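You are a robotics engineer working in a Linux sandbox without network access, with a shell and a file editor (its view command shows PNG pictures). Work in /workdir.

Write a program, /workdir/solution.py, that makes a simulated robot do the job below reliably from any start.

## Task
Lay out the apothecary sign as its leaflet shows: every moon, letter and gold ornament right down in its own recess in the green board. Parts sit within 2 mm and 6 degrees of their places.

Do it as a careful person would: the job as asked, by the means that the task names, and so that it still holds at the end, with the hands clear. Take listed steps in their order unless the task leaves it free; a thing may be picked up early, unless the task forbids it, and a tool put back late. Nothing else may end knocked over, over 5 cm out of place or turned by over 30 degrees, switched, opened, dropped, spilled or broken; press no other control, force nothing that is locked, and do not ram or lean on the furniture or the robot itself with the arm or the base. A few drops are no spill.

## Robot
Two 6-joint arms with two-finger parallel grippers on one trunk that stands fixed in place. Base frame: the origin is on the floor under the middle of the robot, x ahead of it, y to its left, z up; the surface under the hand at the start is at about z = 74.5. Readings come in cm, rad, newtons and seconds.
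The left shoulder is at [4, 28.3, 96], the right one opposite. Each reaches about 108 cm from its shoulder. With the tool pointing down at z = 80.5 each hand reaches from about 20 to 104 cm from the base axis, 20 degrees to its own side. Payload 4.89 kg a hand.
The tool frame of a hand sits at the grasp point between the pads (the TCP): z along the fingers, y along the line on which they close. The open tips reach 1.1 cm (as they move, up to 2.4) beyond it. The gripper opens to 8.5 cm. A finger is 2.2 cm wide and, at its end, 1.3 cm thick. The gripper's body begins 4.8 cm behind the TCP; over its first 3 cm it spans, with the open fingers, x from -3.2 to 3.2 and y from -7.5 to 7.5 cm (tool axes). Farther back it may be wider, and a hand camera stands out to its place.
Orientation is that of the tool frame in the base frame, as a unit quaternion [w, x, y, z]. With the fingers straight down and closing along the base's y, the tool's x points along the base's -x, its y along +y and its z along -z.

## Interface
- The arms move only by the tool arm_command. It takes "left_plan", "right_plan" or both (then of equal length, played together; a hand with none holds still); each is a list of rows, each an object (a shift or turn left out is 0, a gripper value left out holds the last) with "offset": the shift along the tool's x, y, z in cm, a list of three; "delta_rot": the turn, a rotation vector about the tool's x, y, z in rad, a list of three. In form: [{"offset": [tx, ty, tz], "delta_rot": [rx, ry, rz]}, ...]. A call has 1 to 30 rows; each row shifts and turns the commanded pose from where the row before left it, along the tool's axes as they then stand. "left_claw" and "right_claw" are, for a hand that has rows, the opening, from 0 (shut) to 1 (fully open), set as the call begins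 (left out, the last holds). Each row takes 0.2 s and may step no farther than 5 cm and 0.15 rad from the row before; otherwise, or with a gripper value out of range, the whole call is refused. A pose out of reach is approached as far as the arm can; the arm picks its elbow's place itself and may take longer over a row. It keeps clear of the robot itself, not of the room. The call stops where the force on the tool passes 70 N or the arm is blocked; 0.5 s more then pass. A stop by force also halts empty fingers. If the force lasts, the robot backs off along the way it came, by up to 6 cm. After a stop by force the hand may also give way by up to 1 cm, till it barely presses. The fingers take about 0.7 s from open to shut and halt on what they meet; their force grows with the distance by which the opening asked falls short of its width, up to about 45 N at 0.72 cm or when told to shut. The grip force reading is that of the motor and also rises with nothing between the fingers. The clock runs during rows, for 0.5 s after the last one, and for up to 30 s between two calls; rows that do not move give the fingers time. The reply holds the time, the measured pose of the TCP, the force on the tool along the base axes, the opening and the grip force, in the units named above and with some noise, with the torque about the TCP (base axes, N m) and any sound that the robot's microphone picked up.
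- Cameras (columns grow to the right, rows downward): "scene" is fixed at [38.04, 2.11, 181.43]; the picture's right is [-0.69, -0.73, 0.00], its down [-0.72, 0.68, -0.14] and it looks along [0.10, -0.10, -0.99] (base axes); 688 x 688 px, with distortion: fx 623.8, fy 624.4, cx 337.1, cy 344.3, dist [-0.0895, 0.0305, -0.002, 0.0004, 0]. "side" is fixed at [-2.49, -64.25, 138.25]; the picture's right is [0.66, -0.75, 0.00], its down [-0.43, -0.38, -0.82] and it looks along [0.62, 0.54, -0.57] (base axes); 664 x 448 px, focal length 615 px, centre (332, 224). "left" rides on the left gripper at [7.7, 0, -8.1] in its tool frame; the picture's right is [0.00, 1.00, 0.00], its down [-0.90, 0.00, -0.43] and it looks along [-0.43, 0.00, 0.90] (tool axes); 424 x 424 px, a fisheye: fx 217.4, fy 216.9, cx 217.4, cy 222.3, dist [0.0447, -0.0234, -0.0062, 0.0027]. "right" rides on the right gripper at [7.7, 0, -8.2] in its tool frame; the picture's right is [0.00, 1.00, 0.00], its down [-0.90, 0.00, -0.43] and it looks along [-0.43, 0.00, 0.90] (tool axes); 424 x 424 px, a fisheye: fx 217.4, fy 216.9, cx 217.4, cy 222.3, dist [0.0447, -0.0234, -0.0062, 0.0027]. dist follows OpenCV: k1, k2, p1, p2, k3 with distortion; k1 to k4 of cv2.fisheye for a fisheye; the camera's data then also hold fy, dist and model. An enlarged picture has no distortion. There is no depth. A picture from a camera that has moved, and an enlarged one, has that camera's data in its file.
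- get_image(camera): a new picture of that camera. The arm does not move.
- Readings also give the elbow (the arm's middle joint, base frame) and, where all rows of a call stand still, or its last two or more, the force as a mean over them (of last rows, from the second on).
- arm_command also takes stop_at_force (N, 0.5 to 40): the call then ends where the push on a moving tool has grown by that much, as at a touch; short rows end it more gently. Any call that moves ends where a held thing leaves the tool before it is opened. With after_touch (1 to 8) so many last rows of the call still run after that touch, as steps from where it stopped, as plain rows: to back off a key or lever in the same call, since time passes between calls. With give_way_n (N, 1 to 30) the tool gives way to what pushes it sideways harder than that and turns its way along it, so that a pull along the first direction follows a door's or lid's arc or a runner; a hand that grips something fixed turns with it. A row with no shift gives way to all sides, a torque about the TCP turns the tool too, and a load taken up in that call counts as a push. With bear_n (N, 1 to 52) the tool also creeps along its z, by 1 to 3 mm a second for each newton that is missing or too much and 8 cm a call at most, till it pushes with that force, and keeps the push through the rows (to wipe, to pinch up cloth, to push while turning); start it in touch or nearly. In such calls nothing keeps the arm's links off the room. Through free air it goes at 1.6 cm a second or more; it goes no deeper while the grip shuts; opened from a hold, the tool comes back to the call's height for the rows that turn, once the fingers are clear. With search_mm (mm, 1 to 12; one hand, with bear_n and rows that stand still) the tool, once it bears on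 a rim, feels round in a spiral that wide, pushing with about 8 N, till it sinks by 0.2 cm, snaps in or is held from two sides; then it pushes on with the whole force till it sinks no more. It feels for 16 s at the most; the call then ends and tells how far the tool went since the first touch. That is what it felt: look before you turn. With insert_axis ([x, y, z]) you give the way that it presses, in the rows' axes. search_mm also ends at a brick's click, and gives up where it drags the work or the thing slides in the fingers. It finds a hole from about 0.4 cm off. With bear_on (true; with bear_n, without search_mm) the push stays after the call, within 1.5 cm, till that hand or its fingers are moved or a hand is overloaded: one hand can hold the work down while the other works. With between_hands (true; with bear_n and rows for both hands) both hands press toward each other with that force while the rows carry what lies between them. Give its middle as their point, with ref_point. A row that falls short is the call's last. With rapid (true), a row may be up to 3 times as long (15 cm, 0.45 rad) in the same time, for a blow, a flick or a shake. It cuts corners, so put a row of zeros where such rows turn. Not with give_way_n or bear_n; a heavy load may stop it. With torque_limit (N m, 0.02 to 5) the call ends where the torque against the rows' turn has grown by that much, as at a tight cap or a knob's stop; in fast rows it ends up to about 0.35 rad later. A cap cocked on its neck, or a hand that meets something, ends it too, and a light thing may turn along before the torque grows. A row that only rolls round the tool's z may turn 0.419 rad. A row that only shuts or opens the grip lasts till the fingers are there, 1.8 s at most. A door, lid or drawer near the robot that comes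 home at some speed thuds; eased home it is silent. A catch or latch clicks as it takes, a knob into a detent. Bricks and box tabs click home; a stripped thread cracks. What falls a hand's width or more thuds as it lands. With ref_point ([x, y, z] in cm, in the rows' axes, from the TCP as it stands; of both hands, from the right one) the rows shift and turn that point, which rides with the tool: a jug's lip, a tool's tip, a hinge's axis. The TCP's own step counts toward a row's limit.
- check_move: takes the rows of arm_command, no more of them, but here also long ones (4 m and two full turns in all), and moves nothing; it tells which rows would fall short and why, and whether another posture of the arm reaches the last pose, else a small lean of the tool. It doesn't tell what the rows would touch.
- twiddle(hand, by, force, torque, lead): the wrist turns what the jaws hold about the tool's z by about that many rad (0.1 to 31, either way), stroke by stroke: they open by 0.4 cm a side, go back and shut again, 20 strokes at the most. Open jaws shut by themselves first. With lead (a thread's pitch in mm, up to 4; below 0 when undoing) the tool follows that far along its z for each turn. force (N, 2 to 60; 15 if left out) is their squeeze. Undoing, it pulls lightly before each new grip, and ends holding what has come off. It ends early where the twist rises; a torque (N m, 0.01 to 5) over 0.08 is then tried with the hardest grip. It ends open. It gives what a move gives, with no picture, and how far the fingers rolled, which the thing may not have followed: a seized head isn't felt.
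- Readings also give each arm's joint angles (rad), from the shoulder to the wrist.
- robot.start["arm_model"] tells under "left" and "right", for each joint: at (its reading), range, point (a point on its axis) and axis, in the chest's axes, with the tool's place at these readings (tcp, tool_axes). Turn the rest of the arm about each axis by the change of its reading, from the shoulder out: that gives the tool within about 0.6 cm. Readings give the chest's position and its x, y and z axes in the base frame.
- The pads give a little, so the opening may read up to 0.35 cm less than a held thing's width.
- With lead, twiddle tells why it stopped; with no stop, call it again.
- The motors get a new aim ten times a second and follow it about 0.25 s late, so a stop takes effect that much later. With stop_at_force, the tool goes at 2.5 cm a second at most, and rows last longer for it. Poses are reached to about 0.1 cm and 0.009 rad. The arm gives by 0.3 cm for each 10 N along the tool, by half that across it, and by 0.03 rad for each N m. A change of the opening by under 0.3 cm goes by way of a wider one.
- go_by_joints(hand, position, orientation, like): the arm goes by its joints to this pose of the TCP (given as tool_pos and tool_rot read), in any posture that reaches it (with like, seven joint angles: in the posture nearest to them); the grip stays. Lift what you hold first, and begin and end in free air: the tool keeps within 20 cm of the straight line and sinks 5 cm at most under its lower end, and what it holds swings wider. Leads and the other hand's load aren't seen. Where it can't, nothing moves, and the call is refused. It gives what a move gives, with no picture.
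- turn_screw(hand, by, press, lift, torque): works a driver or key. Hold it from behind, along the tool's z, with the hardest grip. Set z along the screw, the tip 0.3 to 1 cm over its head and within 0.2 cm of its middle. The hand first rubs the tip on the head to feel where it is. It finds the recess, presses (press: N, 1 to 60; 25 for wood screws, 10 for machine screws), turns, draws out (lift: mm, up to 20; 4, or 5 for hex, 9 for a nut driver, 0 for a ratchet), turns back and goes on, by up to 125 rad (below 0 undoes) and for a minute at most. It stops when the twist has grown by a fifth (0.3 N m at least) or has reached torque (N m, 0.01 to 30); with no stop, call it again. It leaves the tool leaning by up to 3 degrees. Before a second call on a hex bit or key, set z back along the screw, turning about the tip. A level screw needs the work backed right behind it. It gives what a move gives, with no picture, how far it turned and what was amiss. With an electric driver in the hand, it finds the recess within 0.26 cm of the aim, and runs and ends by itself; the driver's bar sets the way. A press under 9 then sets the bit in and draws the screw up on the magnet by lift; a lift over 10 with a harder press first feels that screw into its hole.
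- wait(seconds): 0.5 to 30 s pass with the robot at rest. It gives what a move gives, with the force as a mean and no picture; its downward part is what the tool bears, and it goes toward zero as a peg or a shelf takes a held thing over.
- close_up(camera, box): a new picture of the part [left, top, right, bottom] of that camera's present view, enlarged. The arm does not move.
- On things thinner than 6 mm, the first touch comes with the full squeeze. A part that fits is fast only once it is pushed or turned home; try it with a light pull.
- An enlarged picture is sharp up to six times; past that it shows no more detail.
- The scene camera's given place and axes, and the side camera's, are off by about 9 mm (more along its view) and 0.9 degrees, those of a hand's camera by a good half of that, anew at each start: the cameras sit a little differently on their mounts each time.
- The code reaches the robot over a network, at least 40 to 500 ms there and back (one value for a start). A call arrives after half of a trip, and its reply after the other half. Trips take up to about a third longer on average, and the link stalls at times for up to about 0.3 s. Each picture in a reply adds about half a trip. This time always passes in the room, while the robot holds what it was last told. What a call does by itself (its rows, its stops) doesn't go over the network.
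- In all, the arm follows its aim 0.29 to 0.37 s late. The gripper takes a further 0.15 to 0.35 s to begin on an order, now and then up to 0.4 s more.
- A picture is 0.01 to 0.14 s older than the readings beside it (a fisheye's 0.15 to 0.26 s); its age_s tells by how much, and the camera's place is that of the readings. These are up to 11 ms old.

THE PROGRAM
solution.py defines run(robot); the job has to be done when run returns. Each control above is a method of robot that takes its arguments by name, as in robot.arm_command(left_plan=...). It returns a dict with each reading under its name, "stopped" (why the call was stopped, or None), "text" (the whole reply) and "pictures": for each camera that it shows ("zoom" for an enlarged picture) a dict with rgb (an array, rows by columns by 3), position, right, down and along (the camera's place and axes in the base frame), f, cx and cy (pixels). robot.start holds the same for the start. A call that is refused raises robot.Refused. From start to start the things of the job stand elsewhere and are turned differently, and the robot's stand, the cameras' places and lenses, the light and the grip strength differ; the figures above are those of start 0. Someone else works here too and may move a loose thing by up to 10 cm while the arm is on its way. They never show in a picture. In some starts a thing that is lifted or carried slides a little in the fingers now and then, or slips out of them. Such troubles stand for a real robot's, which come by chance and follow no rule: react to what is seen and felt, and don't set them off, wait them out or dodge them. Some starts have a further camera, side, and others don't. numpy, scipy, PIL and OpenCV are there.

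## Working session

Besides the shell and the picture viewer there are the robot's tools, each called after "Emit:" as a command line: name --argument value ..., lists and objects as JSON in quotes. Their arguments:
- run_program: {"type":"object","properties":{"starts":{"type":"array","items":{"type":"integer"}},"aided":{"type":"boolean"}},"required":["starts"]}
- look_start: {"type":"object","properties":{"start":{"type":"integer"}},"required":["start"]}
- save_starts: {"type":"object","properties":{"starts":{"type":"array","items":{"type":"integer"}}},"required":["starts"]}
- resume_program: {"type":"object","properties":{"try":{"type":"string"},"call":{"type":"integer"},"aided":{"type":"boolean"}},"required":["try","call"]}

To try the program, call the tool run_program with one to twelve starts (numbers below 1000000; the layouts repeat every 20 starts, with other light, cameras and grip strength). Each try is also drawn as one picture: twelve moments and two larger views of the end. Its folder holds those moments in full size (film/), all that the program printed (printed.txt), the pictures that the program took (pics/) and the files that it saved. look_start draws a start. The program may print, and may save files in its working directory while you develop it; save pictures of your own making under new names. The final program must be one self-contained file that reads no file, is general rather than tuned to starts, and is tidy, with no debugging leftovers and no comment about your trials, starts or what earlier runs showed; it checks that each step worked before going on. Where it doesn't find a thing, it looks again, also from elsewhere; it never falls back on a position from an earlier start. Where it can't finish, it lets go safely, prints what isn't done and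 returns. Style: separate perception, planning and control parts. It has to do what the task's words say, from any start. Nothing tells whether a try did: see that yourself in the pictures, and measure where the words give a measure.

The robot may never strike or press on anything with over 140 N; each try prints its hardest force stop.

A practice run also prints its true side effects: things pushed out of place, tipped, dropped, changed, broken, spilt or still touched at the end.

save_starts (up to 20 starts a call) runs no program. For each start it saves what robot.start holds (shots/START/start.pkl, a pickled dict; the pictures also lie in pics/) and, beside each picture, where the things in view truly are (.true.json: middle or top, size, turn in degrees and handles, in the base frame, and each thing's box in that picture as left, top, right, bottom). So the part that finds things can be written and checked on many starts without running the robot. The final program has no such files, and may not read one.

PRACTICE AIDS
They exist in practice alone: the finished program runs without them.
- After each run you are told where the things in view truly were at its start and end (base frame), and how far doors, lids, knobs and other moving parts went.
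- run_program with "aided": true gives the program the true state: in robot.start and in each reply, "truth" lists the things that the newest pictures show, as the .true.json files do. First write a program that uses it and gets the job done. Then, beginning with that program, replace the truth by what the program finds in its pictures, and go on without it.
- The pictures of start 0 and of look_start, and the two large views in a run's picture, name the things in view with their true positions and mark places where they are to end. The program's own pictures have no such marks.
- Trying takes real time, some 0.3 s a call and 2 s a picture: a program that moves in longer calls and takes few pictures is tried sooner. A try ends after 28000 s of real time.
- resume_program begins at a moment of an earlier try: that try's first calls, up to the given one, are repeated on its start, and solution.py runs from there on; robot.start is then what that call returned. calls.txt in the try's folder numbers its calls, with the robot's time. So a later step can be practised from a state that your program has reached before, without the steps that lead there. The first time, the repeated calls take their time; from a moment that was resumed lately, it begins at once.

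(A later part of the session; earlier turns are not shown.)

```bash
cd /workdir && ls && wc -l src/*.py && cat src/10_kit.py
```

```text
backup
dev
pics
runs
shots
solution.py
src
start0
  298 src/10_kit.py
  268 src/20_see.py
  391 src/30_find.py
  455 src/40_plan.py
  148 src/50_control.py
  483 src/60_job.py
 2043 total
"""Lay out the apothecary sign: every moon, letter and gold ornament into its own recess.

Sections: geometry, the kit, perception, planning, control and the job.
Lengths are in cm and angles in rad; a pose is a 4 x 4 matrix in the base frame.
"""
from copy import copy
from dataclasses import dataclass, field, replace
from functools import cached_property, lru_cache
from itertools import product

import cv2
import numpy as np
from scipy import fft
from scipy.ndimage import gaussian_filter1d, map_coordinates, maximum_filter
from scipy.optimize import least_squares, minimize
from scipy.spatial import cKDTree
from scipy.spatial.transform import Rotation

# ======================================================================================
# Geometry
# ======================================================================================


def rigid(shift=(0, 0, 0), turn=(0, 0, 0)):
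    """The pose with this shift and this rotation vector."""
    pose = np.eye(4)
    pose[:3, :3] = Rotation.from_rotvec(turn).as_matrix()
    pose[:3, 3] = shift
    return pose


def level(x, y, z, yaw):
    return rigid((x, y, z), (0, 0, yaw))


def raised(pose, by):
    return rigid((0, 0, by)) @ pose


def lifted_to(pose, z):
    return raised(pose, z - pose[2, 3])


def levelled(pose, z=None):
    """The pose without its tilt, and at another height if one is given."""
    return level(*pose[:2, 3], pose[2, 3] if z is None else z, yaw_of(pose))


def turn_of(pose):
    return Rotation.from_matrix(pose[:3, :3]).as_rotvec()


def yaw_of(pose):
    return float(np.arctan2(pose[1, 0], pose[0, 0]))


def tilt_of(pose):
    return float(np.arccos(np.clip(pose[2, 2], -1, 1)))


def wrap(angle):
    return (angle + np.pi) % (2 * np.pi) - np.pi


def inverse(pose):
    return np.linalg.inv(pose)


def at_height(points, z):
    return np.concatenate([points, np.full(points.shape[:-1] + (1,), float(z))], axis=-1)


def carry(pose, points):
    """Points (flat ones lie at z = 0) taken from the pose's frame to its parent's."""
    points = np.asarray(points, float)
    if points.shape[-1] == 2:
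        points = at_height(points, 0)
    return points @ pose[:3, :3].T + pose[:3, 3]


def apart(a, b):
    """The level distance between two poses."""
    return float(np.linalg.norm(a[:2, 3] - b[:2, 3]))


def circle(radius, count=16):
    angles = np.linspace(0, 2 * np.pi, count, endpoint=False)
    return radius * np.c_[np.cos(angles), np.sin(angles)]


def trace(starts, ends, step):
    """Evenly spread points on these segments, with the normals to their right."""
    sides = ends - starts
    lengths = np.linalg.norm(sides, axis=1)
    reached = np.cumsum(lengths)
    marks = np.arange(step / 2, reached[-1], step)
    index = np.searchsorted(reached, marks)
    along = sides[index] / lengths[index, None]
    points = ends[index] - along * (reached[index] - marks)[:, None]
    return points, np.c_[along[:, 1], -along[:, 0]]


def trace_loops(loops, step):
    return trace(np.concatenate(loops), np.concatenate([np.roll(p, -1, 0) for p in loops]), step)


def hull_of(points):
    return cv2.convexHull(np.float32(points))[:, 0].astype(float)


def distance_to(polygon, points):
    """The distance of flat points from a polygon, negative inside it."""
    sides = np.roll(polygon, -1, 0) - polygon
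    rel = points[..., None, :] - polygon
    share = np.clip((rel * sides).sum(-1) / (sides * sides).sum(-1), 0, 1)
    distance = np.linalg.norm(rel - share[..., None] * sides, axis=-1).min(-1)
    spans = (rel[..., 1] < 0) != (rel[..., 1] < sides[:, 1])
    left = (sides[:, 0] * rel[..., 1] > sides[:, 1] * rel[..., 0]) == (sides[:, 1] > 0)
    return np.where((spans & left).sum(-1) % 2 == 1, -distance, distance)


# ======================================================================================
# The kit. Outlines run anticlockwise and are written in tenths of a millimetre.
# A part's frame is under its middle; the board's is on its top face, with y up the sign.
# ======================================================================================

BOARD_THICKNESS = 1.1
RECESS_DEPTH = 0.5
PLAY = 0.075  # between a part and the wall of its recess
BEVEL = 0.08  # on the top edges of the parts and the rims of the recesses


def points_of(text):
    return np.array([pair.split(",") for pair in text.split()], float) / 100


def moon_outline(phase, radius=2.2, tip=0.19, scale=200):
    """A half disc joined to (phase > 0) or hollowed by a half ellipse, with rounded tips."""
    disc = circle(radius, 180)
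    disc[disc[:, 0] > 0, 0] *= phase
    middle = radius + 2 * tip
    mask = np.zeros((int(2 * middle * scale),) * 2, np.uint8)
    cv2.fillPoly(mask, [np.round((disc + middle) * scale * 16).astype(np.int32)], 1, shift=4)
    rounding = cv2.getStructuringElement(cv2.MORPH_ELLIPSE, (2 * round(tip * scale) + 1,) * 2)
    mask = cv2.morphologyEx(mask, cv2.MORPH_OPEN, rounding)
    contour = cv2.findContours(mask, cv2.RETR_EXTERNAL, cv2.CHAIN_APPROX_NONE)[0][0]
    smooth = gaussian_filter1d(contour.astype(np.float32), 5, axis=0, mode="wrap")
    outline = cv2.approxPolyDP(smooth, 1.2, True)[::-1, 0] / scale
    return outline - (outline.min(0) + outline.max(0)) / 2


@dataclass(eq=False)
class Shape:
    name: str
    outline: np.ndarray
    holes: list = field(default_factory=list)
    period: float = 2 * np.pi  # the least turn after which it looks the same; 0 if round
    gold: bool = False
    handed: bool = False  # whether it is another thing when it lies face down
    foot: float = 0  # the height from which its walls can be seen

    @cached_property
    def sunk(self):
        """The same as it shows in its recess."""
        return replace(self, foot=0.7 * RECESS_DEPTH)

    @property
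    def height(self):
        """The height of the upright walls."""
        return 1.2 if self.gold else 1.3

    @property
    def top(self):
        """The height with any relief."""
        return 1.43 if self.gold else 1.3

    @cached_property
    def body(self):
        """Points that span it: its outline on the underside, then on top."""
        return np.concatenate([at_height(self.outline, z) for z in (0, self.top)])

    @cached_property
    def centre(self):
        """Its centre of mass."""
        moments = cv2.moments(np.float32(self.outline))
        return np.array([moments["m10"] / moments["m00"], moments["m01"] / moments["m00"],
                         self.height / 2])

    @cached_property
    def radius(self):
        return float(np.linalg.norm(self.outline, axis=1).max())

    @property
    def perimeter(self):
        return sum(cv2.arcLength(np.float32(loop), True) for loop in [self.outline] + self.holes)

    @property
    def mirror(self):
        """The reflection that exchanges its two faces."""
        return rigid((0, 0, self.height)) @ np.diag([1, 1, -1, 1])


FULL = Shape("full moon", moon_outline(1), period=0)
GIBBOUS = Shape("gibbous moon", moon_outline(0.5))
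HALF = Shape("half moon", moon_outline(0))
THICK = Shape("thick crescent", moon_outline(-0.25))
CRESCENT = Shape("crescent", moon_outline(-0.455))
THIN = Shape("thin crescent", moon_outline(-0.64))
A = Shape("letter A", points_of("""
    -149,-152 -114,-165 -84,-165 -55,-86 55,-86 84,-165 114,-165 149,-152 31,165 -31,165"""),
          [points_of("0,56 28,-18 -28,-18")])
E = Shape("letter E", points_of("""
    -125,-165 125,-165 125,-99 -59,-99 -59,-33 88,-33 88,33 -59,33 -59,99 125,99 125,165
    -125,165"""))
F = Shape("letter F", points_of("""
    -125,-165 -59,-165 -59,-33 88,-33 88,33 -59,33 -59,99 125,99 125,165 -125,165"""),
          handed=True)
I = Shape("letter I", points_of("""
    -85,-165 85,-165 85,-99 33,-99 33,99 85,99 85,165 -85,165 -85,99 -33,99 -33,-99 -85,-99"""),
          period=np.pi)
R = Shape("letter R", points_of("""
    -130,-165 -64,-165 -64,-43 -33,-43 72,-165 99,-165 130,-138 130,-131 44,-32 80,-6 102,24
    110,60 102,98 79,129 49,149 8,165 -130,165"""),
          [points_of("-64,99 -2,98 32,84 43,62 32,38 -2,24 -64,23")], handed=True)
S = Shape("letter S", points_of("""
    -77,130 -112,88 -102,40 -52,-13 29,-47 67,-73 54,-86 24,-102 -21,-92 -103,-57 -129,-118
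    -33,-160 9,-166 54,-152 95,-126 129,-89 122,-42 73,7 -13,43 -40,69 -15,86 9,94 99,62
    125,121 41,162 -2,166"""), handed=True)
CREST = Shape("gold crest", points_of("""
    -386,-133 -377,-190 -359,-208 350,-250 368,-242 379,-228 386,-208 385,-166 355,-95 183,115
    74,219 39,243 5,250 -40,241 -176,142 -334,-34 -369,-88"""), gold=True, handed=True)
LEFT_SCROLL = Shape("left gold scroll", points_of("""
    293,197 247,237 212,248 -79,221 -116,195 -175,131 -276,-77 -293,-134 -309,-207 -294,-231
    -254,-248 -219,-245 -138,-212 42,-111 259,42 293,76 306,105 309,129 307,163"""),
                    gold=True, handed=True)
RIGHT_SCROLL = Shape("right gold scroll", points_of("""
    -284,207 -309,160 -310,119 -300,87 -273,53 -240,28 -25,-123 141,-213 224,-246 248,-248
    283,-237 305,-222 310,-197 308,-176 231,25 171,139 116,207 75,230 -208,248 -252,233"""),
                     gold=True, handed=True)


@dataclass(eq=False)
class Seat:
    """A recess: the shape that it takes and where that lies on the board."""
    shape: Shape
    x: float
    y: float

    @property
    def pose(self):
        return level(self.x, self.y, -RECESS_DEPTH, 0)


# The leaflet's steps. Within a step, parts that need room at their sides come first.
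STEPS = [
    [Seat(HALF, -2.98, -5.93), Seat(GIBBOUS, -8.18, -6.19), Seat(FULL, -12.98, -6.72)],
    [Seat(THIN, 12.58, -6.77), Seat(CRESCENT, 7.44, -6.22), Seat(THICK, 2.24, -5.95)],
    [Seat(S, 9.86, -0.5), Seat(A, -6.48, -0.5), Seat(E, 5.92, -0.5), Seat(I, 3.13, -0.5),
     Seat(R, 0.26, -0.5), Seat(E, -3.09, -0.5), Seat(F, -9.7, -0.5), Seat(A, 0, 4.3)],
    [Seat(CREST, 0, 9.61), Seat(LEFT_SCROLL, -9.81, 5.47), Seat(RIGHT_SCROLL, 9.82, 5.47)],
]
SEATS = [seat for step in STEPS for seat in step]
SHAPES = list(dict.fromkeys(seat.shape for seat in SEATS))

_HALF_BOARD = points_of("""
    1800,-1404 1800,-4 1720,120 1580,160 1528,381 1403,600 1257,674 1101,862 880,958 618,960
    507,997 403,1159 204,1257""")
BOARD_OUTLINE = np.concatenate([_HALF_BOARD, [[0, 13.96]], _HALF_BOARD[::-1] * [-1, 1]])
BEADING = [points_of("1610,-1330 1750,-1330 1750,-50 1610,-50") * [side, 1] for side in (1, -1)]
BEADING_HEIGHT = 0.25

# The printed word: its field, and its straight edges (two points each, white on their left).
PRINT_FIELD = points_of("-1400,-1280 1400,-1280 1400,-1020 -1400,-1020")
PRINT = points_of("""
    -1301,-1031 -1385,-1251 -1326,-1164 -1292,-1074 -1328,-1197 -1248,-1197 -1279,-1083
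    -1250,-1163 -1152,-1251 -1235,-1031 -1232,-1283 -1137,-1283 -1085,-1059 -1085,-1250
    -1005,-1021 -1105,-1021 -1106,-1283 -991,-1284 -1024,-1144 -1023,-1058 -468,-1053
    -468,-1244 -496,-1282 -375,-1282 -320,-1020 -551,-1021 -404,-1244 -405,-1058 -263,-1053
    -263,-1168 -188,-1020 -283,-1020 -274,-1283 -179,-1282 -116,-1282 -11,-1282 -17,-1020
    -107,-1020 -30,-1245 -30,-1060 47,-1058 47,-1248 225,-1019 35,-1020 34,-1282 239,-1282
    210,-1258 125,-1260 677,-1029 593,-1248 653,-1161 685,-1076 697,-1077 727,-1157 828,-1248
    744,-1028 755,-1280 840,-1280 894,-1051 894,-1246 872,-1280 978,-1280 991,-1018 886,-1018
    958,-1134 958,-1054 998,-1182 1055,-1270 1112,-1250 1059,-1177 1260,-1020 1150,-1018
    1175,-1054 1242,-1171 1290,-1132 1246,-1054 1217,-1282 1332,-1282 1349,-1052 1304,-1136
    1315,-1169 1377,-1055""").reshape(-1, 2, 2)

# The leaflet is a card that leans back. Its frame is on the table under the middle of its
# lower edge, with y to the back. Its print is given coarsely, from dark (#) to white (.).
LEAFLET_FACE = rigid((0, 0, 0.6), (np.radians(60), 0, 0))
LEAFLET_WIDTH, LEAFLET_HEIGHT = 42.0, 29.7
LEAFLET_PRINT = """
    ....+..+.++.................  .+++++.++++.................  ......++.+.+.++.+.+.++......
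    .....+++......+......+......  ............+++++++.........  .........+++++++++++....+...
    ..+##+..+++++++++++++.++++..  .######.+++++++++++++++++#+.  .######.+++++++++++++++++++.
    .....++.+++++++++++++....++.  ..................+++.......  +++++++..........+++++++++..
    ............+.........+.....  .........+####+.....+###+...  ..+++...+#######...#######..
    ..++++..#########.########+.  .++++++.########+.#########.  .++++++.+++#####+.#########.
    ..................#########.  ..................+++++++++.""".split()
```

```bash
cd /workdir && cat src/20_see.py
```

```text
# ======================================================================================
# Perception
# ======================================================================================

LEVEL, UPRIGHT, FREE = [0, 1, 5], [0, 1, 2, 5], [0, 1, 2, 3, 4, 5]  # freedoms of a fit
RED, GREEN, BLUE = range(3)
SEARCH_CELL = 0.18  # the grain at which pictures are searched for parts
SQUARE_ENOUGH = 0.42  # the least squareness at which a face is of use


def blur(image, sigma):
    return cv2.GaussianBlur(image, (0, 0), sigma)


def camera_pose(picture):
    axes = np.array([picture["right"], picture["down"], picture["along"]], float).T
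    return rigid(picture["position"], Rotation.from_matrix(axes).as_rotvec())


def to_pixels(lens, points):
    """Where points, given in a camera's own frame, appear in its picture."""
    depth = np.maximum(points[..., 2], 1e-3)
    x, y = points[..., 0] / depth, points[..., 1] / depth
    r2 = x * x + y * y
    if lens.get("model") == "fisheye":
        r = np.sqrt(r2) + 1e-9
        angle = np.arctan(r)
        gain = angle / r * np.polyval([*lens["dist"][::-1], 1], angle ** 2)
        x, y = x * gain, y * gain
    elif lens.get("model") == "radial":
        k1, k2, p1, p2, k3 = lens["dist"]
        gain = np.polyval([k3, k2, k1, 1], np.minimum(r2, 1))
        x, y = (x * gain + 2 * p1 * x * y + p2 * (r2 + 2 * x * x),
                y * gain + p1 * (r2 + 2 * y * y) + 2 * p2 * x * y)
    return np.stack([lens["cx"] + lens["f"] * x, lens["cy"] + lens.get("fy", lens["f"]) * y], -1)


class View:
    """A picture and its camera. The error is the camera's true pose in its reported one."""

    def __init__(self, picture, error=np.eye(4)):
        self.lens = picture
        self.reported = camera_pose(picture)
        self.pose = self.reported @ error
        self.rgb = blur(np.asarray(picture["rgb"], np.float32), 0.6)
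        self.usable = np.pad(np.ones(np.array(self.rgb.shape[:2]) - 4, np.uint8), 2)

    @property
    def eye(self):
        return self.pose[:3, 3]

    def eye_in(self, pose):
        return carry(inverse(pose), self.eye)

    def squareness(self, pose):
        """How squarely the pose's x-y plane is seen, from either side: 0 edge on, 1 head on."""
        eye = self.eye_in(pose)
        return abs(eye[2]) / np.linalg.norm(eye)

    def pixel_size(self, point):
        return float(np.linalg.norm(point - self.eye)) / self.lens["f"]

    def project(self, points):
        pixels = to_pixels(self.lens, carry(inverse(self.pose), points))
        return np.clip(pixels, -1e4, 1e4).astype(np.float32)

    def ignore(self, points):
        """Leave out what is hidden by the body that these points span."""
        cv2.fillConvexPoly(self.usable, cv2.convexHull(self.project(points).astype(np.int32)), 0)

    def sample(self, grid):
        """The colours at a grid of points, and which of the points are seen."""
        pixels = self.project(grid)
        colours = cv2.remap(self.rgb, pixels, None, cv2.INTER_LINEAR, None, cv2.BORDER_REPLICATE)
        return colours, cv2.remap(self.usable, pixels, None, cv2.INTER_NEAREST) > 0

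    def flatten(self, pose, half, cell):
        """The same on a square in the pose's x-y plane: columns along x and rows along y."""
        count = 2 * round(half / cell) + 1
        fine = int(np.clip(round(cell / self.pixel_size(pose[:3, 3]) / 1.5), 1, 4))
        marks = (np.arange(count * fine) - (count * fine - 1) / 2) * cell / fine
        colours, seen = self.sample(carry(pose, np.stack(np.meshgrid(marks, marks), -1)))
        return (cv2.resize(colours, (count, count), interpolation=cv2.INTER_AREA),
                seen.reshape(count, fine, count, fine).all((1, 3)))


def excess(colours, first, second):
    """By what share one colour channel passes another; shade hardly changes that."""
    a, b = colours[..., first], colours[..., second]
    return (a - b) / (a + b + 12)


def ramp(values, low, high):
    return np.clip((values - low) / (high - low), 0, 1)


# ---- Exact poses, by laying a model's edges on those of a picture ---------------------
# A model gives its edges as seen from an eye, and the tones that change across them, in
# units of the least change that counts. A single tone has to fall in the normal's direction.


def near_face(shape, eye):
    """The frame of a part in which the face that this eye sees is on top."""
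    return np.eye(4) if eye[2] > shape.height / 2 else shape.mirror


class PartEdges:
    """The edges of a part's nearer face and of its foot."""

    def __init__(self, shape):
        self.shape = shape
        self.points, self.normals = trace_loops([shape.outline] + shape.holes, 0.06)
        self.outer = distance_to(shape.outline, self.points) > -1e-6

    def seen_from(self, eye):
        shape, points, normals, height = self.shape, self.points, self.normals, self.shape.height
        face = near_face(shape, eye)
        eye = carry(face, eye)
        slope = (eye[:2] - points) / max(eye[2], 1)
        facing = (slope * normals).sum(1)
        foot = self.outer & (facing > 0.15) & (shape.gold or not shape.foot)
        rays = points[foot, None] + slope[foot, None] * np.linspace(0.1, height, 6)[:, None]
        foot[foot] = (distance_to(shape.outline, rays) > 0).all(1)
        rings = [(at_height(points[foot], shape.foot), normals[foot])]
        if shape.gold:  # at a slant the relief hides the far edge; a low wall blurs the near one
            clear = (facing > -0.55) & ~(foot & (shape.foot > 0))
            rings.append((at_height(points[clear], height - BEVEL), normals[clear]))
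        else:
            rings.append((at_height(points, height - BEVEL), normals))
            rings.append((at_height(points - BEVEL * normals, height), normals))
        points, normals = (np.concatenate(ring) for ring in zip(*rings))
        return carry(face, points), normals, None

    def tones(self, colours, _):
        if self.shape.gold:
            return excess(colours, RED, GREEN) / 0.008
        return colours / (0.03 * colours.mean((1, 2), keepdims=True) + 0.9)


class PaleEdges:
    """The borders of the surfaces of a plain part that face up. These are pale however it
    lies, while the steep ones of a moon mirror the ground."""

    def __init__(self, shape, pose):
        self.height, self.up = shape.height, pose[2, :3]
        self.rim, outward = trace_loops([shape.outline], 0.06)
        self.outward = at_height(outward, 0)

    def seen_from(self, eye):
        rim, outward, axis = self.rim, self.outward, np.array([0, 0, 1])
        facing = ((eye - at_height(rim, 0)) * outward).sum(1) / np.linalg.norm(eye)
        wall = (facing > 0.1) & (outward @ self.up > 0.35)
        edges = []  # points, the edge's direction and the way out of the pale surface
        for z, side in ((0.03, -1), (self.height - 0.03, 1)):
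            face = side * self.up[2] > 0.35 and side * (eye[2] - z) > 0.1 * np.linalg.norm(eye)
            use = wall != face
            edges.append(np.broadcast_arrays(at_height(rim[use], z), np.cross(outward[use], axis),
                                             outward[use] if face else side * axis))
        ends = (facing * np.roll(facing, 1) < 0) & (outward @ self.up > -0.2)
        edges += [np.broadcast_arrays(at_height(rim[ends], z), axis, outward[ends])
                  for z in np.arange(0.15, self.height - 0.1, 0.06)]
        points, along, away = (np.concatenate(column) for column in zip(*edges))
        across = np.cross(along, points - eye)
        across *= (np.sign((across * away).sum(1)) / np.linalg.norm(across, axis=1))[:, None]
        return points, across, None

    @staticmethod
    def tones(colours, _):
        return colours[..., BLUE] / (0.03 * colours.mean((1, 2))[:, None] + 0.9)


class BoardEdges:
    """The printed word and the borders of the wooden floors of empty recesses. The outline,
    which shadows blur, is for rough work."""
    WOOD, WHITE, DARK = np.array([[1 / 2, -1 / 2, 0], [1 / 15] * 3, [-1 / 8] * 3])

    def __init__(self, empty, outline=False):
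        loops = [seat.shape.outline + [seat.x, seat.y] for seat in empty]
        self.rims = trace_loops(loops, 0.15) if loops else (np.zeros((0, 2)),) * 2
        self.print = trace(PRINT[:, 0], PRINT[:, 1], 0.1)
        self.outline = trace_loops([BOARD_OUTLINE], 0.25) if outline else (np.zeros((0, 2)),) * 2

    def seen_from(self, eye):
        rims, normals = self.rims
        wall_shows = ((eye[:2] - rims) * normals).sum(1) < 0
        far = ((eye[:2] - self.outline[0]) * self.outline[1]).sum(1) < 0
        groups = [
            (np.c_[rims + PLAY * normals, np.where(wall_shows, -RECESS_DEPTH, -BEVEL)], normals),
            (at_height(self.print[0], 0), self.print[1]),
            (at_height(self.outline[0][far], -BEVEL), self.outline[1][far])]
        colour = np.repeat([self.WOOD, self.WHITE, self.DARK], [len(g[0]) for g in groups], 0)
        return (*(np.concatenate(column) for column in zip(*groups)), colour)

    @staticmethod
    def tones(colours, colour):
        return (colours * colour[:, None]).sum(-1)


@dataclass
class Fit:
    pose: np.ndarray
    quality: float  # how well the picture's edges lie on the model's, 0 to 1
    points: np.ndarray  # the model's edge points in view, in its own frame


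def edge_profiles(view, pose, model, offsets):
    """How strong the picture's edges are across the model's, and how a motion moves those."""
    eye = view.eye_in(pose)
    points, normals, kind = model.seen_from(eye)
    across = carry(np.eye(4), normals)
    colours, seen = view.sample(carry(pose, points[:, None] + offsets[:, None] * across[:, None]))
    pixels = (offsets[1] - offsets[0]) / view.pixel_size(carry(pose, points.mean(0)))
    steps = gaussian_filter1d(model.tones(colours, kind), max(0.7, 0.5 / pixels), axis=1, order=1)
    steps = np.linalg.norm(steps, axis=-1) if steps.ndim == 3 else np.maximum(-steps, 0)
    response = steps / (steps.max(1, keepdims=True) + min(pixels, 1))
    rays = points - eye
    across[:, 2] -= (across * rays).sum(1) / rays[:, 2]
    lever = np.c_[across, np.cross(points, across)]
    seen = seen.all(1)
    return points[seen], response[seen], lever[seen]


def align(views, pose, model, freedoms, reach):
    """Move a model, from about this pose, till its edges lie on those in the pictures."""
    finest = max(4 * views[0].pixel_size(pose[:3, 3]), 0.12)
    for reach in [r for r in (reach, reach / 2, reach / 4) if r > 1.3 * finest] + [finest] * 2:
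        offsets = np.linspace(-reach, reach, 33)
        profiles = [edge_profiles(view, pose, model, offsets) for view in views]
        points, response, lever = (np.concatenate(column) for column in zip(*profiles))
        if len(points) < 30:
            return Fit(pose, 0.0, points)
        lever, motion = lever[:, freedoms], np.zeros(6)
        for spread in np.geomspace(reach / 2, reach / 5, 12):
            misses = offsets - (lever @ motion[freedoms])[:, None]
            pull = response ** 3 * np.exp(-0.5 * (misses / spread) ** 2)
            stiffness = lever.T @ (lever * pull.sum(1)[:, None]) + 1e-2 * np.eye(len(freedoms))
            motion[freedoms] += np.linalg.solve(stiffness, lever.T @ (pull * misses).sum(1))
        pose = pose @ rigid(motion[:3], motion[3:])
    return Fit(pose, float(response[:, 15:18].max(1).mean()), points)


def calibrate(views, board, empty):
    """A hand camera's mounting error and the board's pose, from views of the board at several
    turns and tilts of the hand; also by how much the worst view disagrees with them."""
    model = BoardEdges(empty)
    values = np.r_[np.zeros(6), board[:3, 3], yaw_of(board)]

    def misses(values, view, points, pixels):
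        camera = view.reported @ rigid(values[:3], values[3:6])
        expected = to_pixels(view.lens, carry(inverse(camera) @ level(*values[6:]), points))
        return (expected - pixels).ravel() * view.pixel_size(board[:3, 3])

    for reach in (1.0, 0.6, 0.3):
        sightings = []
        for view in views:
            view.pose = view.reported @ rigid(values[:3], values[3:6])
            fit = align([view], level(*values[6:]), model, FREE, reach)
            if fit.quality > 0.45:
                points = fit.points[::5]
                sightings.append((view, points, view.project(carry(fit.pose, points))))
        if len(sightings) < 3:
            break
        values = least_squares(lambda v: np.concatenate([misses(v, *s) for s in sightings]),
                               values, loss="soft_l1", f_scale=0.03, x_scale="jac").x
    spreads = [np.sqrt(np.mean(misses(values, *sighting) ** 2)) for sighting in sightings]
    worst = max(spreads) if len(sightings) == len(views) else np.inf
    return rigid(values[:3], values[3:6]), level(*values[6:]), worst
```

```bash
cd /workdir && cat src/30_find.py
```

```text
# ---- Finding things without a first guess ---------------------------------------------


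def sweep(picture, stencil_at, yaws):
    """Slide a stencil over a picture at each yaw; gives each place's best score and yaw."""
    stencils, count = [stencil_at(yaw) for yaw in yaws], len(picture)
    size = fft.next_fast_len(count + max(map(len, stencils)) // 2, True)

    def spectrum(square):
        channels = np.moveaxis(np.atleast_3d(square), 2, 0).astype(np.float32, order="C")
        return fft.fft(fft.rfft(channels, size, axis=2), size, axis=1)

    whole = spectrum(picture)
    best, best_yaw = np.full((count, count), -np.inf, np.float32), np.zeros((count, count))
    for yaw, stencil in zip(yaws, stencils):
        scores = fft.irfft2((whole * spectrum(stencil[::-1, ::-1])).sum(0), (size, size))
        margin = len(stencil) // 2
        scores = scores[margin:margin + count, margin:margin + count]
        best_yaw[scores > best] = yaw
        np.maximum(best, scores, out=best)
    return best, best_yaw


def pose_in(frame, cell, scores, yaws, index):
    """The pose that a cell of a sweep stands for."""
    row, column = (np.array(index) - len(scores) // 2) * cell
    return frame @ level(column, row, 0, yaws[tuple(index)])


def paint(polygons, yaw, half, cell):
    """How much of each cell of a square the turned polygons cover."""
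    count = 2 * round(half / cell) + 1
    canvas = np.zeros((4 * count,) * 2, np.uint8)
    turned = [carry(level(0, 0, 0, yaw), p)[:, :2] * 4 / cell + 2 * count - 0.5 for p in polygons]
    cv2.fillPoly(canvas, [np.round(p * 16).astype(np.int32) for p in turned], 255, shift=4)
    return cv2.resize(canvas, (count, count), interpolation=cv2.INTER_AREA) / np.float32(255)


def find_board(view, around, half, empty):
    """The board, anywhere in a square about a pose on the level of its top; None if unseen."""
    cell = 0.4
    frame = level(*around[:3, 3], 0)

    def relief(shades, seen):
        seen = seen.astype(np.float32)
        mean = blur(shades * seen, 6) / (blur(seen, 6) + 1e-3)
        return blur(np.clip(shades - mean, -0.5, 0.5) * seen, 1)

    def stencil_at(yaw):
        light = [seat.shape.outline + [seat.x, seat.y] for seat in SEATS] + [PRINT_FIELD]
        shades = 0.7 * (paint(light, yaw, 27, cell) - paint([BOARD_OUTLINE], yaw, 27, cell))
        return relief(shades, np.ones_like(shades))

    colours, seen = view.flatten(frame, half, cell)
    picture = relief(np.log(colours.mean(-1) + 10), seen)
    scores, yaws = sweep(picture, stencil_at, np.radians(np.arange(0, 360, 4)))
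    guess = pose_in(frame, cell, scores, yaws, np.unravel_index(scores.argmax(), scores.shape))
    fit = align([view], guess, BoardEdges(empty, outline=True), UPRIGHT, 1.2)
    return fit.pose if fit.quality > 0.42 else None


def part_cues(colours, seen, gold):
    """For each cell: its edge (as a doubled angle), the edge's strength, and a wrong colour."""
    red, yellow = excess(colours, RED, GREEN), excess(colours, GREEN, BLUE)
    if gold:
        tones = np.dstack([red / 0.008, yellow / 0.05])
        wrong = 1 - cv2.dilate(ramp(red, 0.02, 0.06) * ramp(yellow, 0.2, 0.35), np.ones((3, 3)))
    else:
        tones = np.log(colours + 20) / 0.035
        wrong = np.maximum(ramp(np.hypot(red, yellow), 0.1, 0.2), ramp(-colours.mean(-1), -80, -50))
    down, across = np.gradient(tones, axis=(0, 1))
    doubled = ((across + 1j * down) ** 2).sum(-1)
    energy = (across ** 2 + down ** 2).sum(-1)
    edge = doubled / (energy + 1) * seen
    return np.dstack([edge.real, edge.imag, np.abs(edge) * (not gold), wrong]).astype(np.float32)


@lru_cache(2000)
def part_stencil(shape, yaw, cell):
    """Weights for those cues: edges along the outline, and a plain face of the right colour."""
    loops = [shape.outline] + shape.holes
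    face = paint(loops, yaw, shape.radius + 2 * cell, cell)
    down, across = np.gradient(blur(face, 0.6))
    edge = (across + 1j * down) ** 2
    core = cv2.distanceTransform(np.uint8(face > 0.5), cv2.DIST_L2, 5) > 2.5 + BEVEL / cell
    edge /= np.abs(edge).sum()
    return np.dstack([edge.real, edge.imag, -0.5 * core / max(core.sum(), 10),
                      -0.5 * face / face.sum()]).astype(np.float32)


@dataclass(eq=False)
class Part:
    shape: Shape
    pose: np.ndarray
    likeness: float = 1.0  # how much of its outline the picture bears out, up to 1
    view: View = None  # in which it was seen

    def adopt(self, seen):
        self.pose, self.likeness, self.view = seen.pose, seen.likeness, seen.view

    @property
    def merit(self):
        """Ranks rival readings of a spot: a longer outline borne out as well is the better."""
        return (self.likeness - 0.35) * self.shape.perimeter ** 0.5

    def outline(self, step=0.25):
        return carry(self.pose, trace_loops([self.shape.outline], step)[0])

    def brim(self):
        return self.outline() + [0, 0, self.shape.top - BEVEL]

    def body(self):
        return carry(self.pose, self.shape.body)

    def holds(self, point):
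        """Whether a point lies within the space that the part takes."""
        point = carry(inverse(self.pose), point)
        return (abs(point[2] - self.shape.height / 2) < 0.8
                and distance_to(hull_of(self.shape.outline), point[:2]) < -0.1)

    def overlaps(self, other):
        if apart(self.pose, other.pose) > self.shape.radius + other.shape.radius:
            return False
        points = carry(inverse(other.pose), self.outline())[:, :2]
        return (apart(self.pose, other.pose) < 1
                or distance_to(other.shape.outline, points).min() < -0.12)


def face_of(view, shape, pose):
    """The plane of the face that a part shows to a view."""
    return pose @ near_face(shape, view.eye_in(pose)) @ rigid((0, 0, shape.height - BEVEL))


def silhouette(shape, eye):
    """The shape as it shows from over its face: gold walls are of one colour with that."""
    if not shape.gold:
        return shape
    wall = shape.height - shape.foot
    foot = shape.outline + (eye[:2] - shape.outline) * wall / (eye[2] + wall)
    return replace(shape, outline=hull_of(np.concatenate([shape.outline, foot])))


def face_cues(view, shape, face, half, cell):
    cues = part_cues(*view.flatten(face, half, cell), shape.gold)
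    if face[2, 2] < 0.7 and not shape.gold:  # a steep face mirrors the colour of the table
        cues[..., 3] = 0
    return cues


def grain(view, shape, plane):
    """The fine pattern of light and shade within a part's outline on a plane."""
    colours, _ = view.flatten(plane, shape.radius, 0.06)
    shades = np.log(colours.mean(-1) + 10)
    shades = blur(shades, 1) - blur(shades, 4)
    return shades[paint([0.9 * shape.outline], 0, shape.radius, 0.06) > 0.5]


def likeness(view, shape, pose):
    cell = max(0.05, view.pixel_size(pose[:3, 3]))
    face = face_of(view, shape, pose)
    seen = silhouette(shape, view.eye_in(face))
    cues = face_cues(view, shape, face, seen.radius + 2 * cell, cell)
    score = float((cues * part_stencil(seen, 0, cell)).sum())
    if shape.gold:  # it has a relief on top and none underneath
        rough = ramp(np.median(np.abs(grain(view, shape, face))), 0.02, 0.05)
        score -= 0.5 * abs(float(rough) - bool(view.eye_in(pose)[2] > 0))
    return score


def inspect(view, shape, guess, reach):
    """The part of this shape that fits the picture best, near a guess and on its level."""
    pose = align([view], guess, PartEdges(shape), LEVEL, reach).pose
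    return Part(shape, pose, likeness(view, shape, pose), view)


def facing_views(views, pose):
    return [view for view in views if view.squareness(pose) > SQUARE_ENOUGH]


def joint_likeness(views, shape, pose):
    """The likeness in all views that see a face of the part; nil unless two of them do."""
    values = [likeness(view, shape, pose) for view in facing_views(views, pose)]
    return float(np.mean(values)) if len(values) > 1 else 0.0


def triangulate(views, shape, guess, reach):
    """The same with any height and tilt, from pictures that were taken from several sides."""
    facing = facing_views(views, guess) or views
    pose = align(facing, guess, PartEdges(shape), FREE, reach).pose
    return Part(shape, pose, joint_likeness(views, shape, pose), facing[-1])


def track(part, view, guess):
    """The pose of a known part close to a guess: a plain one's by its edges, a gold one's by
    its relief. None if it is not there."""
    if not part.shape.gold:
        return inspect(view, part.shape, guess, 0.4).pose

    def moved(values):
        return guess @ level(*values[:2], 0, values[2] / part.shape.radius)

    def pattern(view, pose):
        shades = grain(view, part.shape, pose @ rigid((0, 0, part.shape.top)))
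        return shades / (np.linalg.norm(shades) + 1e-6)

    known = pattern(part.view, part.pose)
    options = {"initial_simplex": 0.06 * np.eye(4, 3), "xatol": 0.003, "fatol": 0.003}
    best = minimize(lambda values: -known @ pattern(view, moved(values)), np.zeros(3),
                    method="Nelder-Mead", options=options)
    return moved(best.x) if best.fun < -0.5 else None


def yaws_of(shape):
    return np.arange(0, shape.period or 0.1, 0.4 / shape.radius)


def find_parts(view, frame, half, shapes=SHAPES):
    """All that could be parts standing on the frame's level, in a square about it."""
    cell = SEARCH_CELL
    flat = view.flatten(frame @ rigid((0, 0, 1.2)), half + 4, cell)
    cues = {gold: blur(part_cues(*flat, gold), 0.6) for gold in (False, True)}
    sweeps = {shape: sweep(cues[shape.gold], lambda yaw: part_stencil(shape, yaw, cell),
                           yaws_of(shape)) for shape in shapes}
    rival = maximum_filter(np.max([scores for scores, _ in sweeps.values()], 0), round(2 / cell))
    parts = []
    for shape, (scores, yaws) in sweeps.items():
        peaks = (scores == maximum_filter(scores, round(2 / cell))) & (scores > 0.3)
        for index in np.argwhere(peaks & (scores > 0.75 * rival)):
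            guess = pose_in(frame, cell, scores, yaws, index)
            if np.abs((inverse(frame) @ guess)[:2, 3]).max() < half + 1:
                parts += [inspect(view, shape, pose, 0.6 if shape.gold else 0.3)
                          for pose in look_alikes(shape, guess)]
    return parts


def look_alikes(shape, pose):
    return [pose, pose @ level(0, 0, 0, np.pi)] if shape is S else [pose]


def postures(shape):
    """Tilts that cover all the ways in which a part may lie, most finely on its side."""
    for tilt in np.radians([0, 20, 40, 58, 75, 90] + [105, 122, 140, 160, 180] * shape.handed):
        count = 36 if np.sin(tilt) > 0.99 else max(round(18 * np.sin(tilt)), 1)
        yield from (rigid(turn=turn) for turn in at_height(circle(tilt, count), 0))


def best_on_plane(view, shape, frame, half):
    """The score and the pose of the best match among those parallel to a frame and near it."""
    cell, face = SEARCH_CELL, face_of(view, shape, frame)
    cues = face_cues(view, shape, face, half + shape.radius, cell)

    def stencil_at(yaw):
        return part_stencil(silhouette(shape, view.eye_in(face @ level(0, 0, 0, yaw))), yaw, cell)

    rim = round(shape.radius / cell)
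    scores, yaws = (values[rim:-rim, rim:-rim] for values in
                    sweep(blur(cues, 0.6), stencil_at, yaws_of(shape)))
    index = np.unravel_index(scores.argmax(), scores.shape)
    return scores[index], pose_in(frame, cell, scores, yaws, index)


def find_tumbled(views, shape, spot):
    """Readings of a part that lies near a spot in any posture, from views all round it."""
    guesses = []
    for posture in postures(shape):
        frame = rigid(spot) @ posture @ rigid((0, 0, -shape.height / 2))
        view = max(views, key=lambda view: view.squareness(frame))
        guesses.append((*best_on_plane(view, shape, frame, 2.5), view))
    readings = []
    for _, guess, view in sorted(guesses, key=lambda guess: -guess[0])[:12]:
        ray = guess[:3, 3] - view.eye
        guess = max((rigid(share * ray) @ guess for share in np.linspace(-0.08, 0.08, 13)),
                    key=lambda pose: joint_likeness(views, shape, pose))
        readings += [triangulate(views, shape, pose, 0.6) for pose in look_alikes(shape, guess)]
    return readings


def face_points(shape, step):
    cover = paint([shape.outline] + shape.holes, 0, shape.radius, step)
    return step * (np.argwhere(cover.T > 0.5) - len(cover) // 2)


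@lru_cache(None)
def skin(shape, step=0.25):
    """Evenly spread points on a part's wall and faces, and their normals."""
    rim, outward = trace_loops([shape.outline], step)
    face = face_points(shape, step)
    layers = [(at_height(rim, z), at_height(outward, 0))
              for z in np.arange(step / 2, shape.height, step)]
    layers += [(at_height(face, z), at_height(0 * face, side))
               for z, side in ((0, -1), (shape.height, 1))]
    return tuple(np.concatenate(column) for column in zip(*layers))


class Pallor:
    """In what share of the views each point of the space about a spot is pale. The space that
    other parts take counts as dark."""
    CELL, HALF = 0.12, np.array([36, 36, 20])

    def __init__(self, views, spot, others):
        self.corner = spot - self.CELL * self.HALF
        grid = self.corner + self.CELL * np.moveaxis(np.indices(2 * self.HALF + 1), 0, -1)
        cues = [part_cues(*view.sample(grid.reshape(len(grid), -1, 3)), False) for view in views]
        self.shares = 1 - np.mean([cue[..., 3] for cue in cues], 0).reshape(grid.shape[:3])
        for other in others:
            points = carry(inverse(other.pose), grid)
            near = (self.shares > 0.5) & (np.linalg.norm(points, axis=-1) < other.shape.radius + 2)
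            self.shares[near] *= ((distance_to(other.shape.outline, points[near][:, :2]) > 0.1)
                                  | (points[near][:, 2] > other.shape.top + 0.3))
        self.pale = grid[(self.shares > 0.8) & (np.linalg.norm(grid - spot, axis=-1) < 2.5)]

    def best_place(self, shape, posture):
        """Shift and turn a part in this posture so that most of what faces up is in the pale;
        gives the score and the pose."""
        points, normals = skin(shape)
        weights = ramp(normals @ posture[2, :3], 0.45, 0.85)
        posture = rigid(-carry(posture, np.average(points, 0, weights))) @ posture
        points, weights = carry(posture, points[weights > 0]), weights[weights > 0]
        random = np.random.default_rng(0)
        trials = np.c_[random.choice(self.pale, 400), random.uniform(-np.pi, np.pi, 400)]
        for spread in (0.3, 0.2, 0.12, 0.07, 0.04):
            trials += random.normal(0, spread, trials.shape)
            turns = Rotation.from_euler("z", trials[:, 3:]).as_matrix()
            cells = (turns @ points.T + (trials[:, :3] - self.corner)[..., None]) / self.CELL
            scores = (map_coordinates(self.shares, cells.swapaxes(0, 1), order=1) - 0.65) @ weights
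            trials = np.repeat(trials[np.argsort(-scores)[:12]], 16, 0)
        return scores.max(), level(*trials[0]) @ posture


def find_pale(views, shape, spot, others):
    """Readings of a plain part near a spot by the surfaces that it turns up, also if it shows
    no face; from views all round it."""
    pallor, readings = Pallor(views, spot, others), []
    guesses = [pallor.best_place(shape, posture) for posture in postures(shape) if pallor.pale.size]
    for _, pose in sorted(guesses, key=lambda guess: -guess[0])[:30]:
        for reach in (0.5, 0.25):
            fit = align(views, pose, PaleEdges(shape, pose), FREE, reach)
            pose = fit.pose
        readings.append(Part(shape, pose, 0.25 + 0.7 * fit.quality, views[-1]))
    return readings


def find_changes(view, before, frame, gold):
    """The spots on a level at which a fixed camera now shows something of a part's colour that
    it did not show before, outside what the view ignores."""
    cell, half = 0.25, 55
    view.usable &= np.abs(np.log((view.rgb + 20) / (before.rgb + 20))).max(-1) > 0.15
    colours, seen = view.flatten(frame, half, cell)
    mask = np.uint8(seen & (part_cues(colours, seen, gold)[..., 3] < 0.5))
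    mask = cv2.morphologyEx(mask, cv2.MORPH_OPEN, np.ones((3, 3)))
    _, _, sizes, middles = cv2.connectedComponentsWithStats(cv2.dilate(mask, np.ones((3, 3))))
    areas = sizes[:, cv2.CC_STAT_AREA] * cell ** 2
    return list(carry(frame, middles[(areas > 2) & (areas < 60)] * cell - half))


def sort_out(candidates, wanted, least=0.6):
    """The best readings that do not overlap, with no more of a shape than are wanted."""
    wanted, parts = list(wanted), []
    for part in sorted(candidates, key=lambda part: -part.merit):
        if part.likeness > least and part.shape in wanted and not any(map(part.overlaps, parts)):
            wanted.remove(part.shape)
            parts.append(part)
    return parts


def find_leaflet(view, table):
    """The leaflet's pose, found by its print, or None."""
    shades = np.array([["#+.".index(mark) for mark in row] for row in LEAFLET_PRINT], float)
    rows, columns = (np.indices(shades.shape) + 0.5).reshape(2, -1)
    spots = carry(LEAFLET_FACE, np.c_[(columns / shades.shape[1] - 0.5) * LEAFLET_WIDTH,
                                      (1 - rows / shades.shape[0]) * LEAFLET_HEIGHT])
    shades = (shades.ravel() - shades.mean()) / shades.std()
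    blurred = copy(view)
    blurred.rgb = blur(view.rgb, 0.6 / view.pixel_size(np.array([80, 0, table])))

    def best_of(xs, ys, yaws):
        places = np.stack(np.meshgrid(xs, ys, [table]), -1).reshape(-1, 3)
        found = []
        for yaw in yaws:
            colours, seen = blurred.sample(places[:, None] + carry(level(0, 0, 0, yaw), spots))
            light = colours.mean(-1) * seen
            light -= seen * (light.sum(1) / (seen.sum(1) + 1))[:, None]
            scores = (light * shades).mean(1) / (light.std(1) + 3)
            found.append((scores.max(), *places[scores.argmax(), :2], yaw))
        return max(found)

    _, x, y, yaw = best_of(np.arange(55, 110, 2), np.arange(-45, 46, 2), np.arange(-2.3, -0.8, 0.1))
    steps = np.linspace(-1, 1, 13)
    score, x, y, yaw = best_of(x + 2 * steps, y + 2 * steps, yaw + 0.1 * steps)
    return level(x, y, table, yaw) if score > 0.45 else None
```

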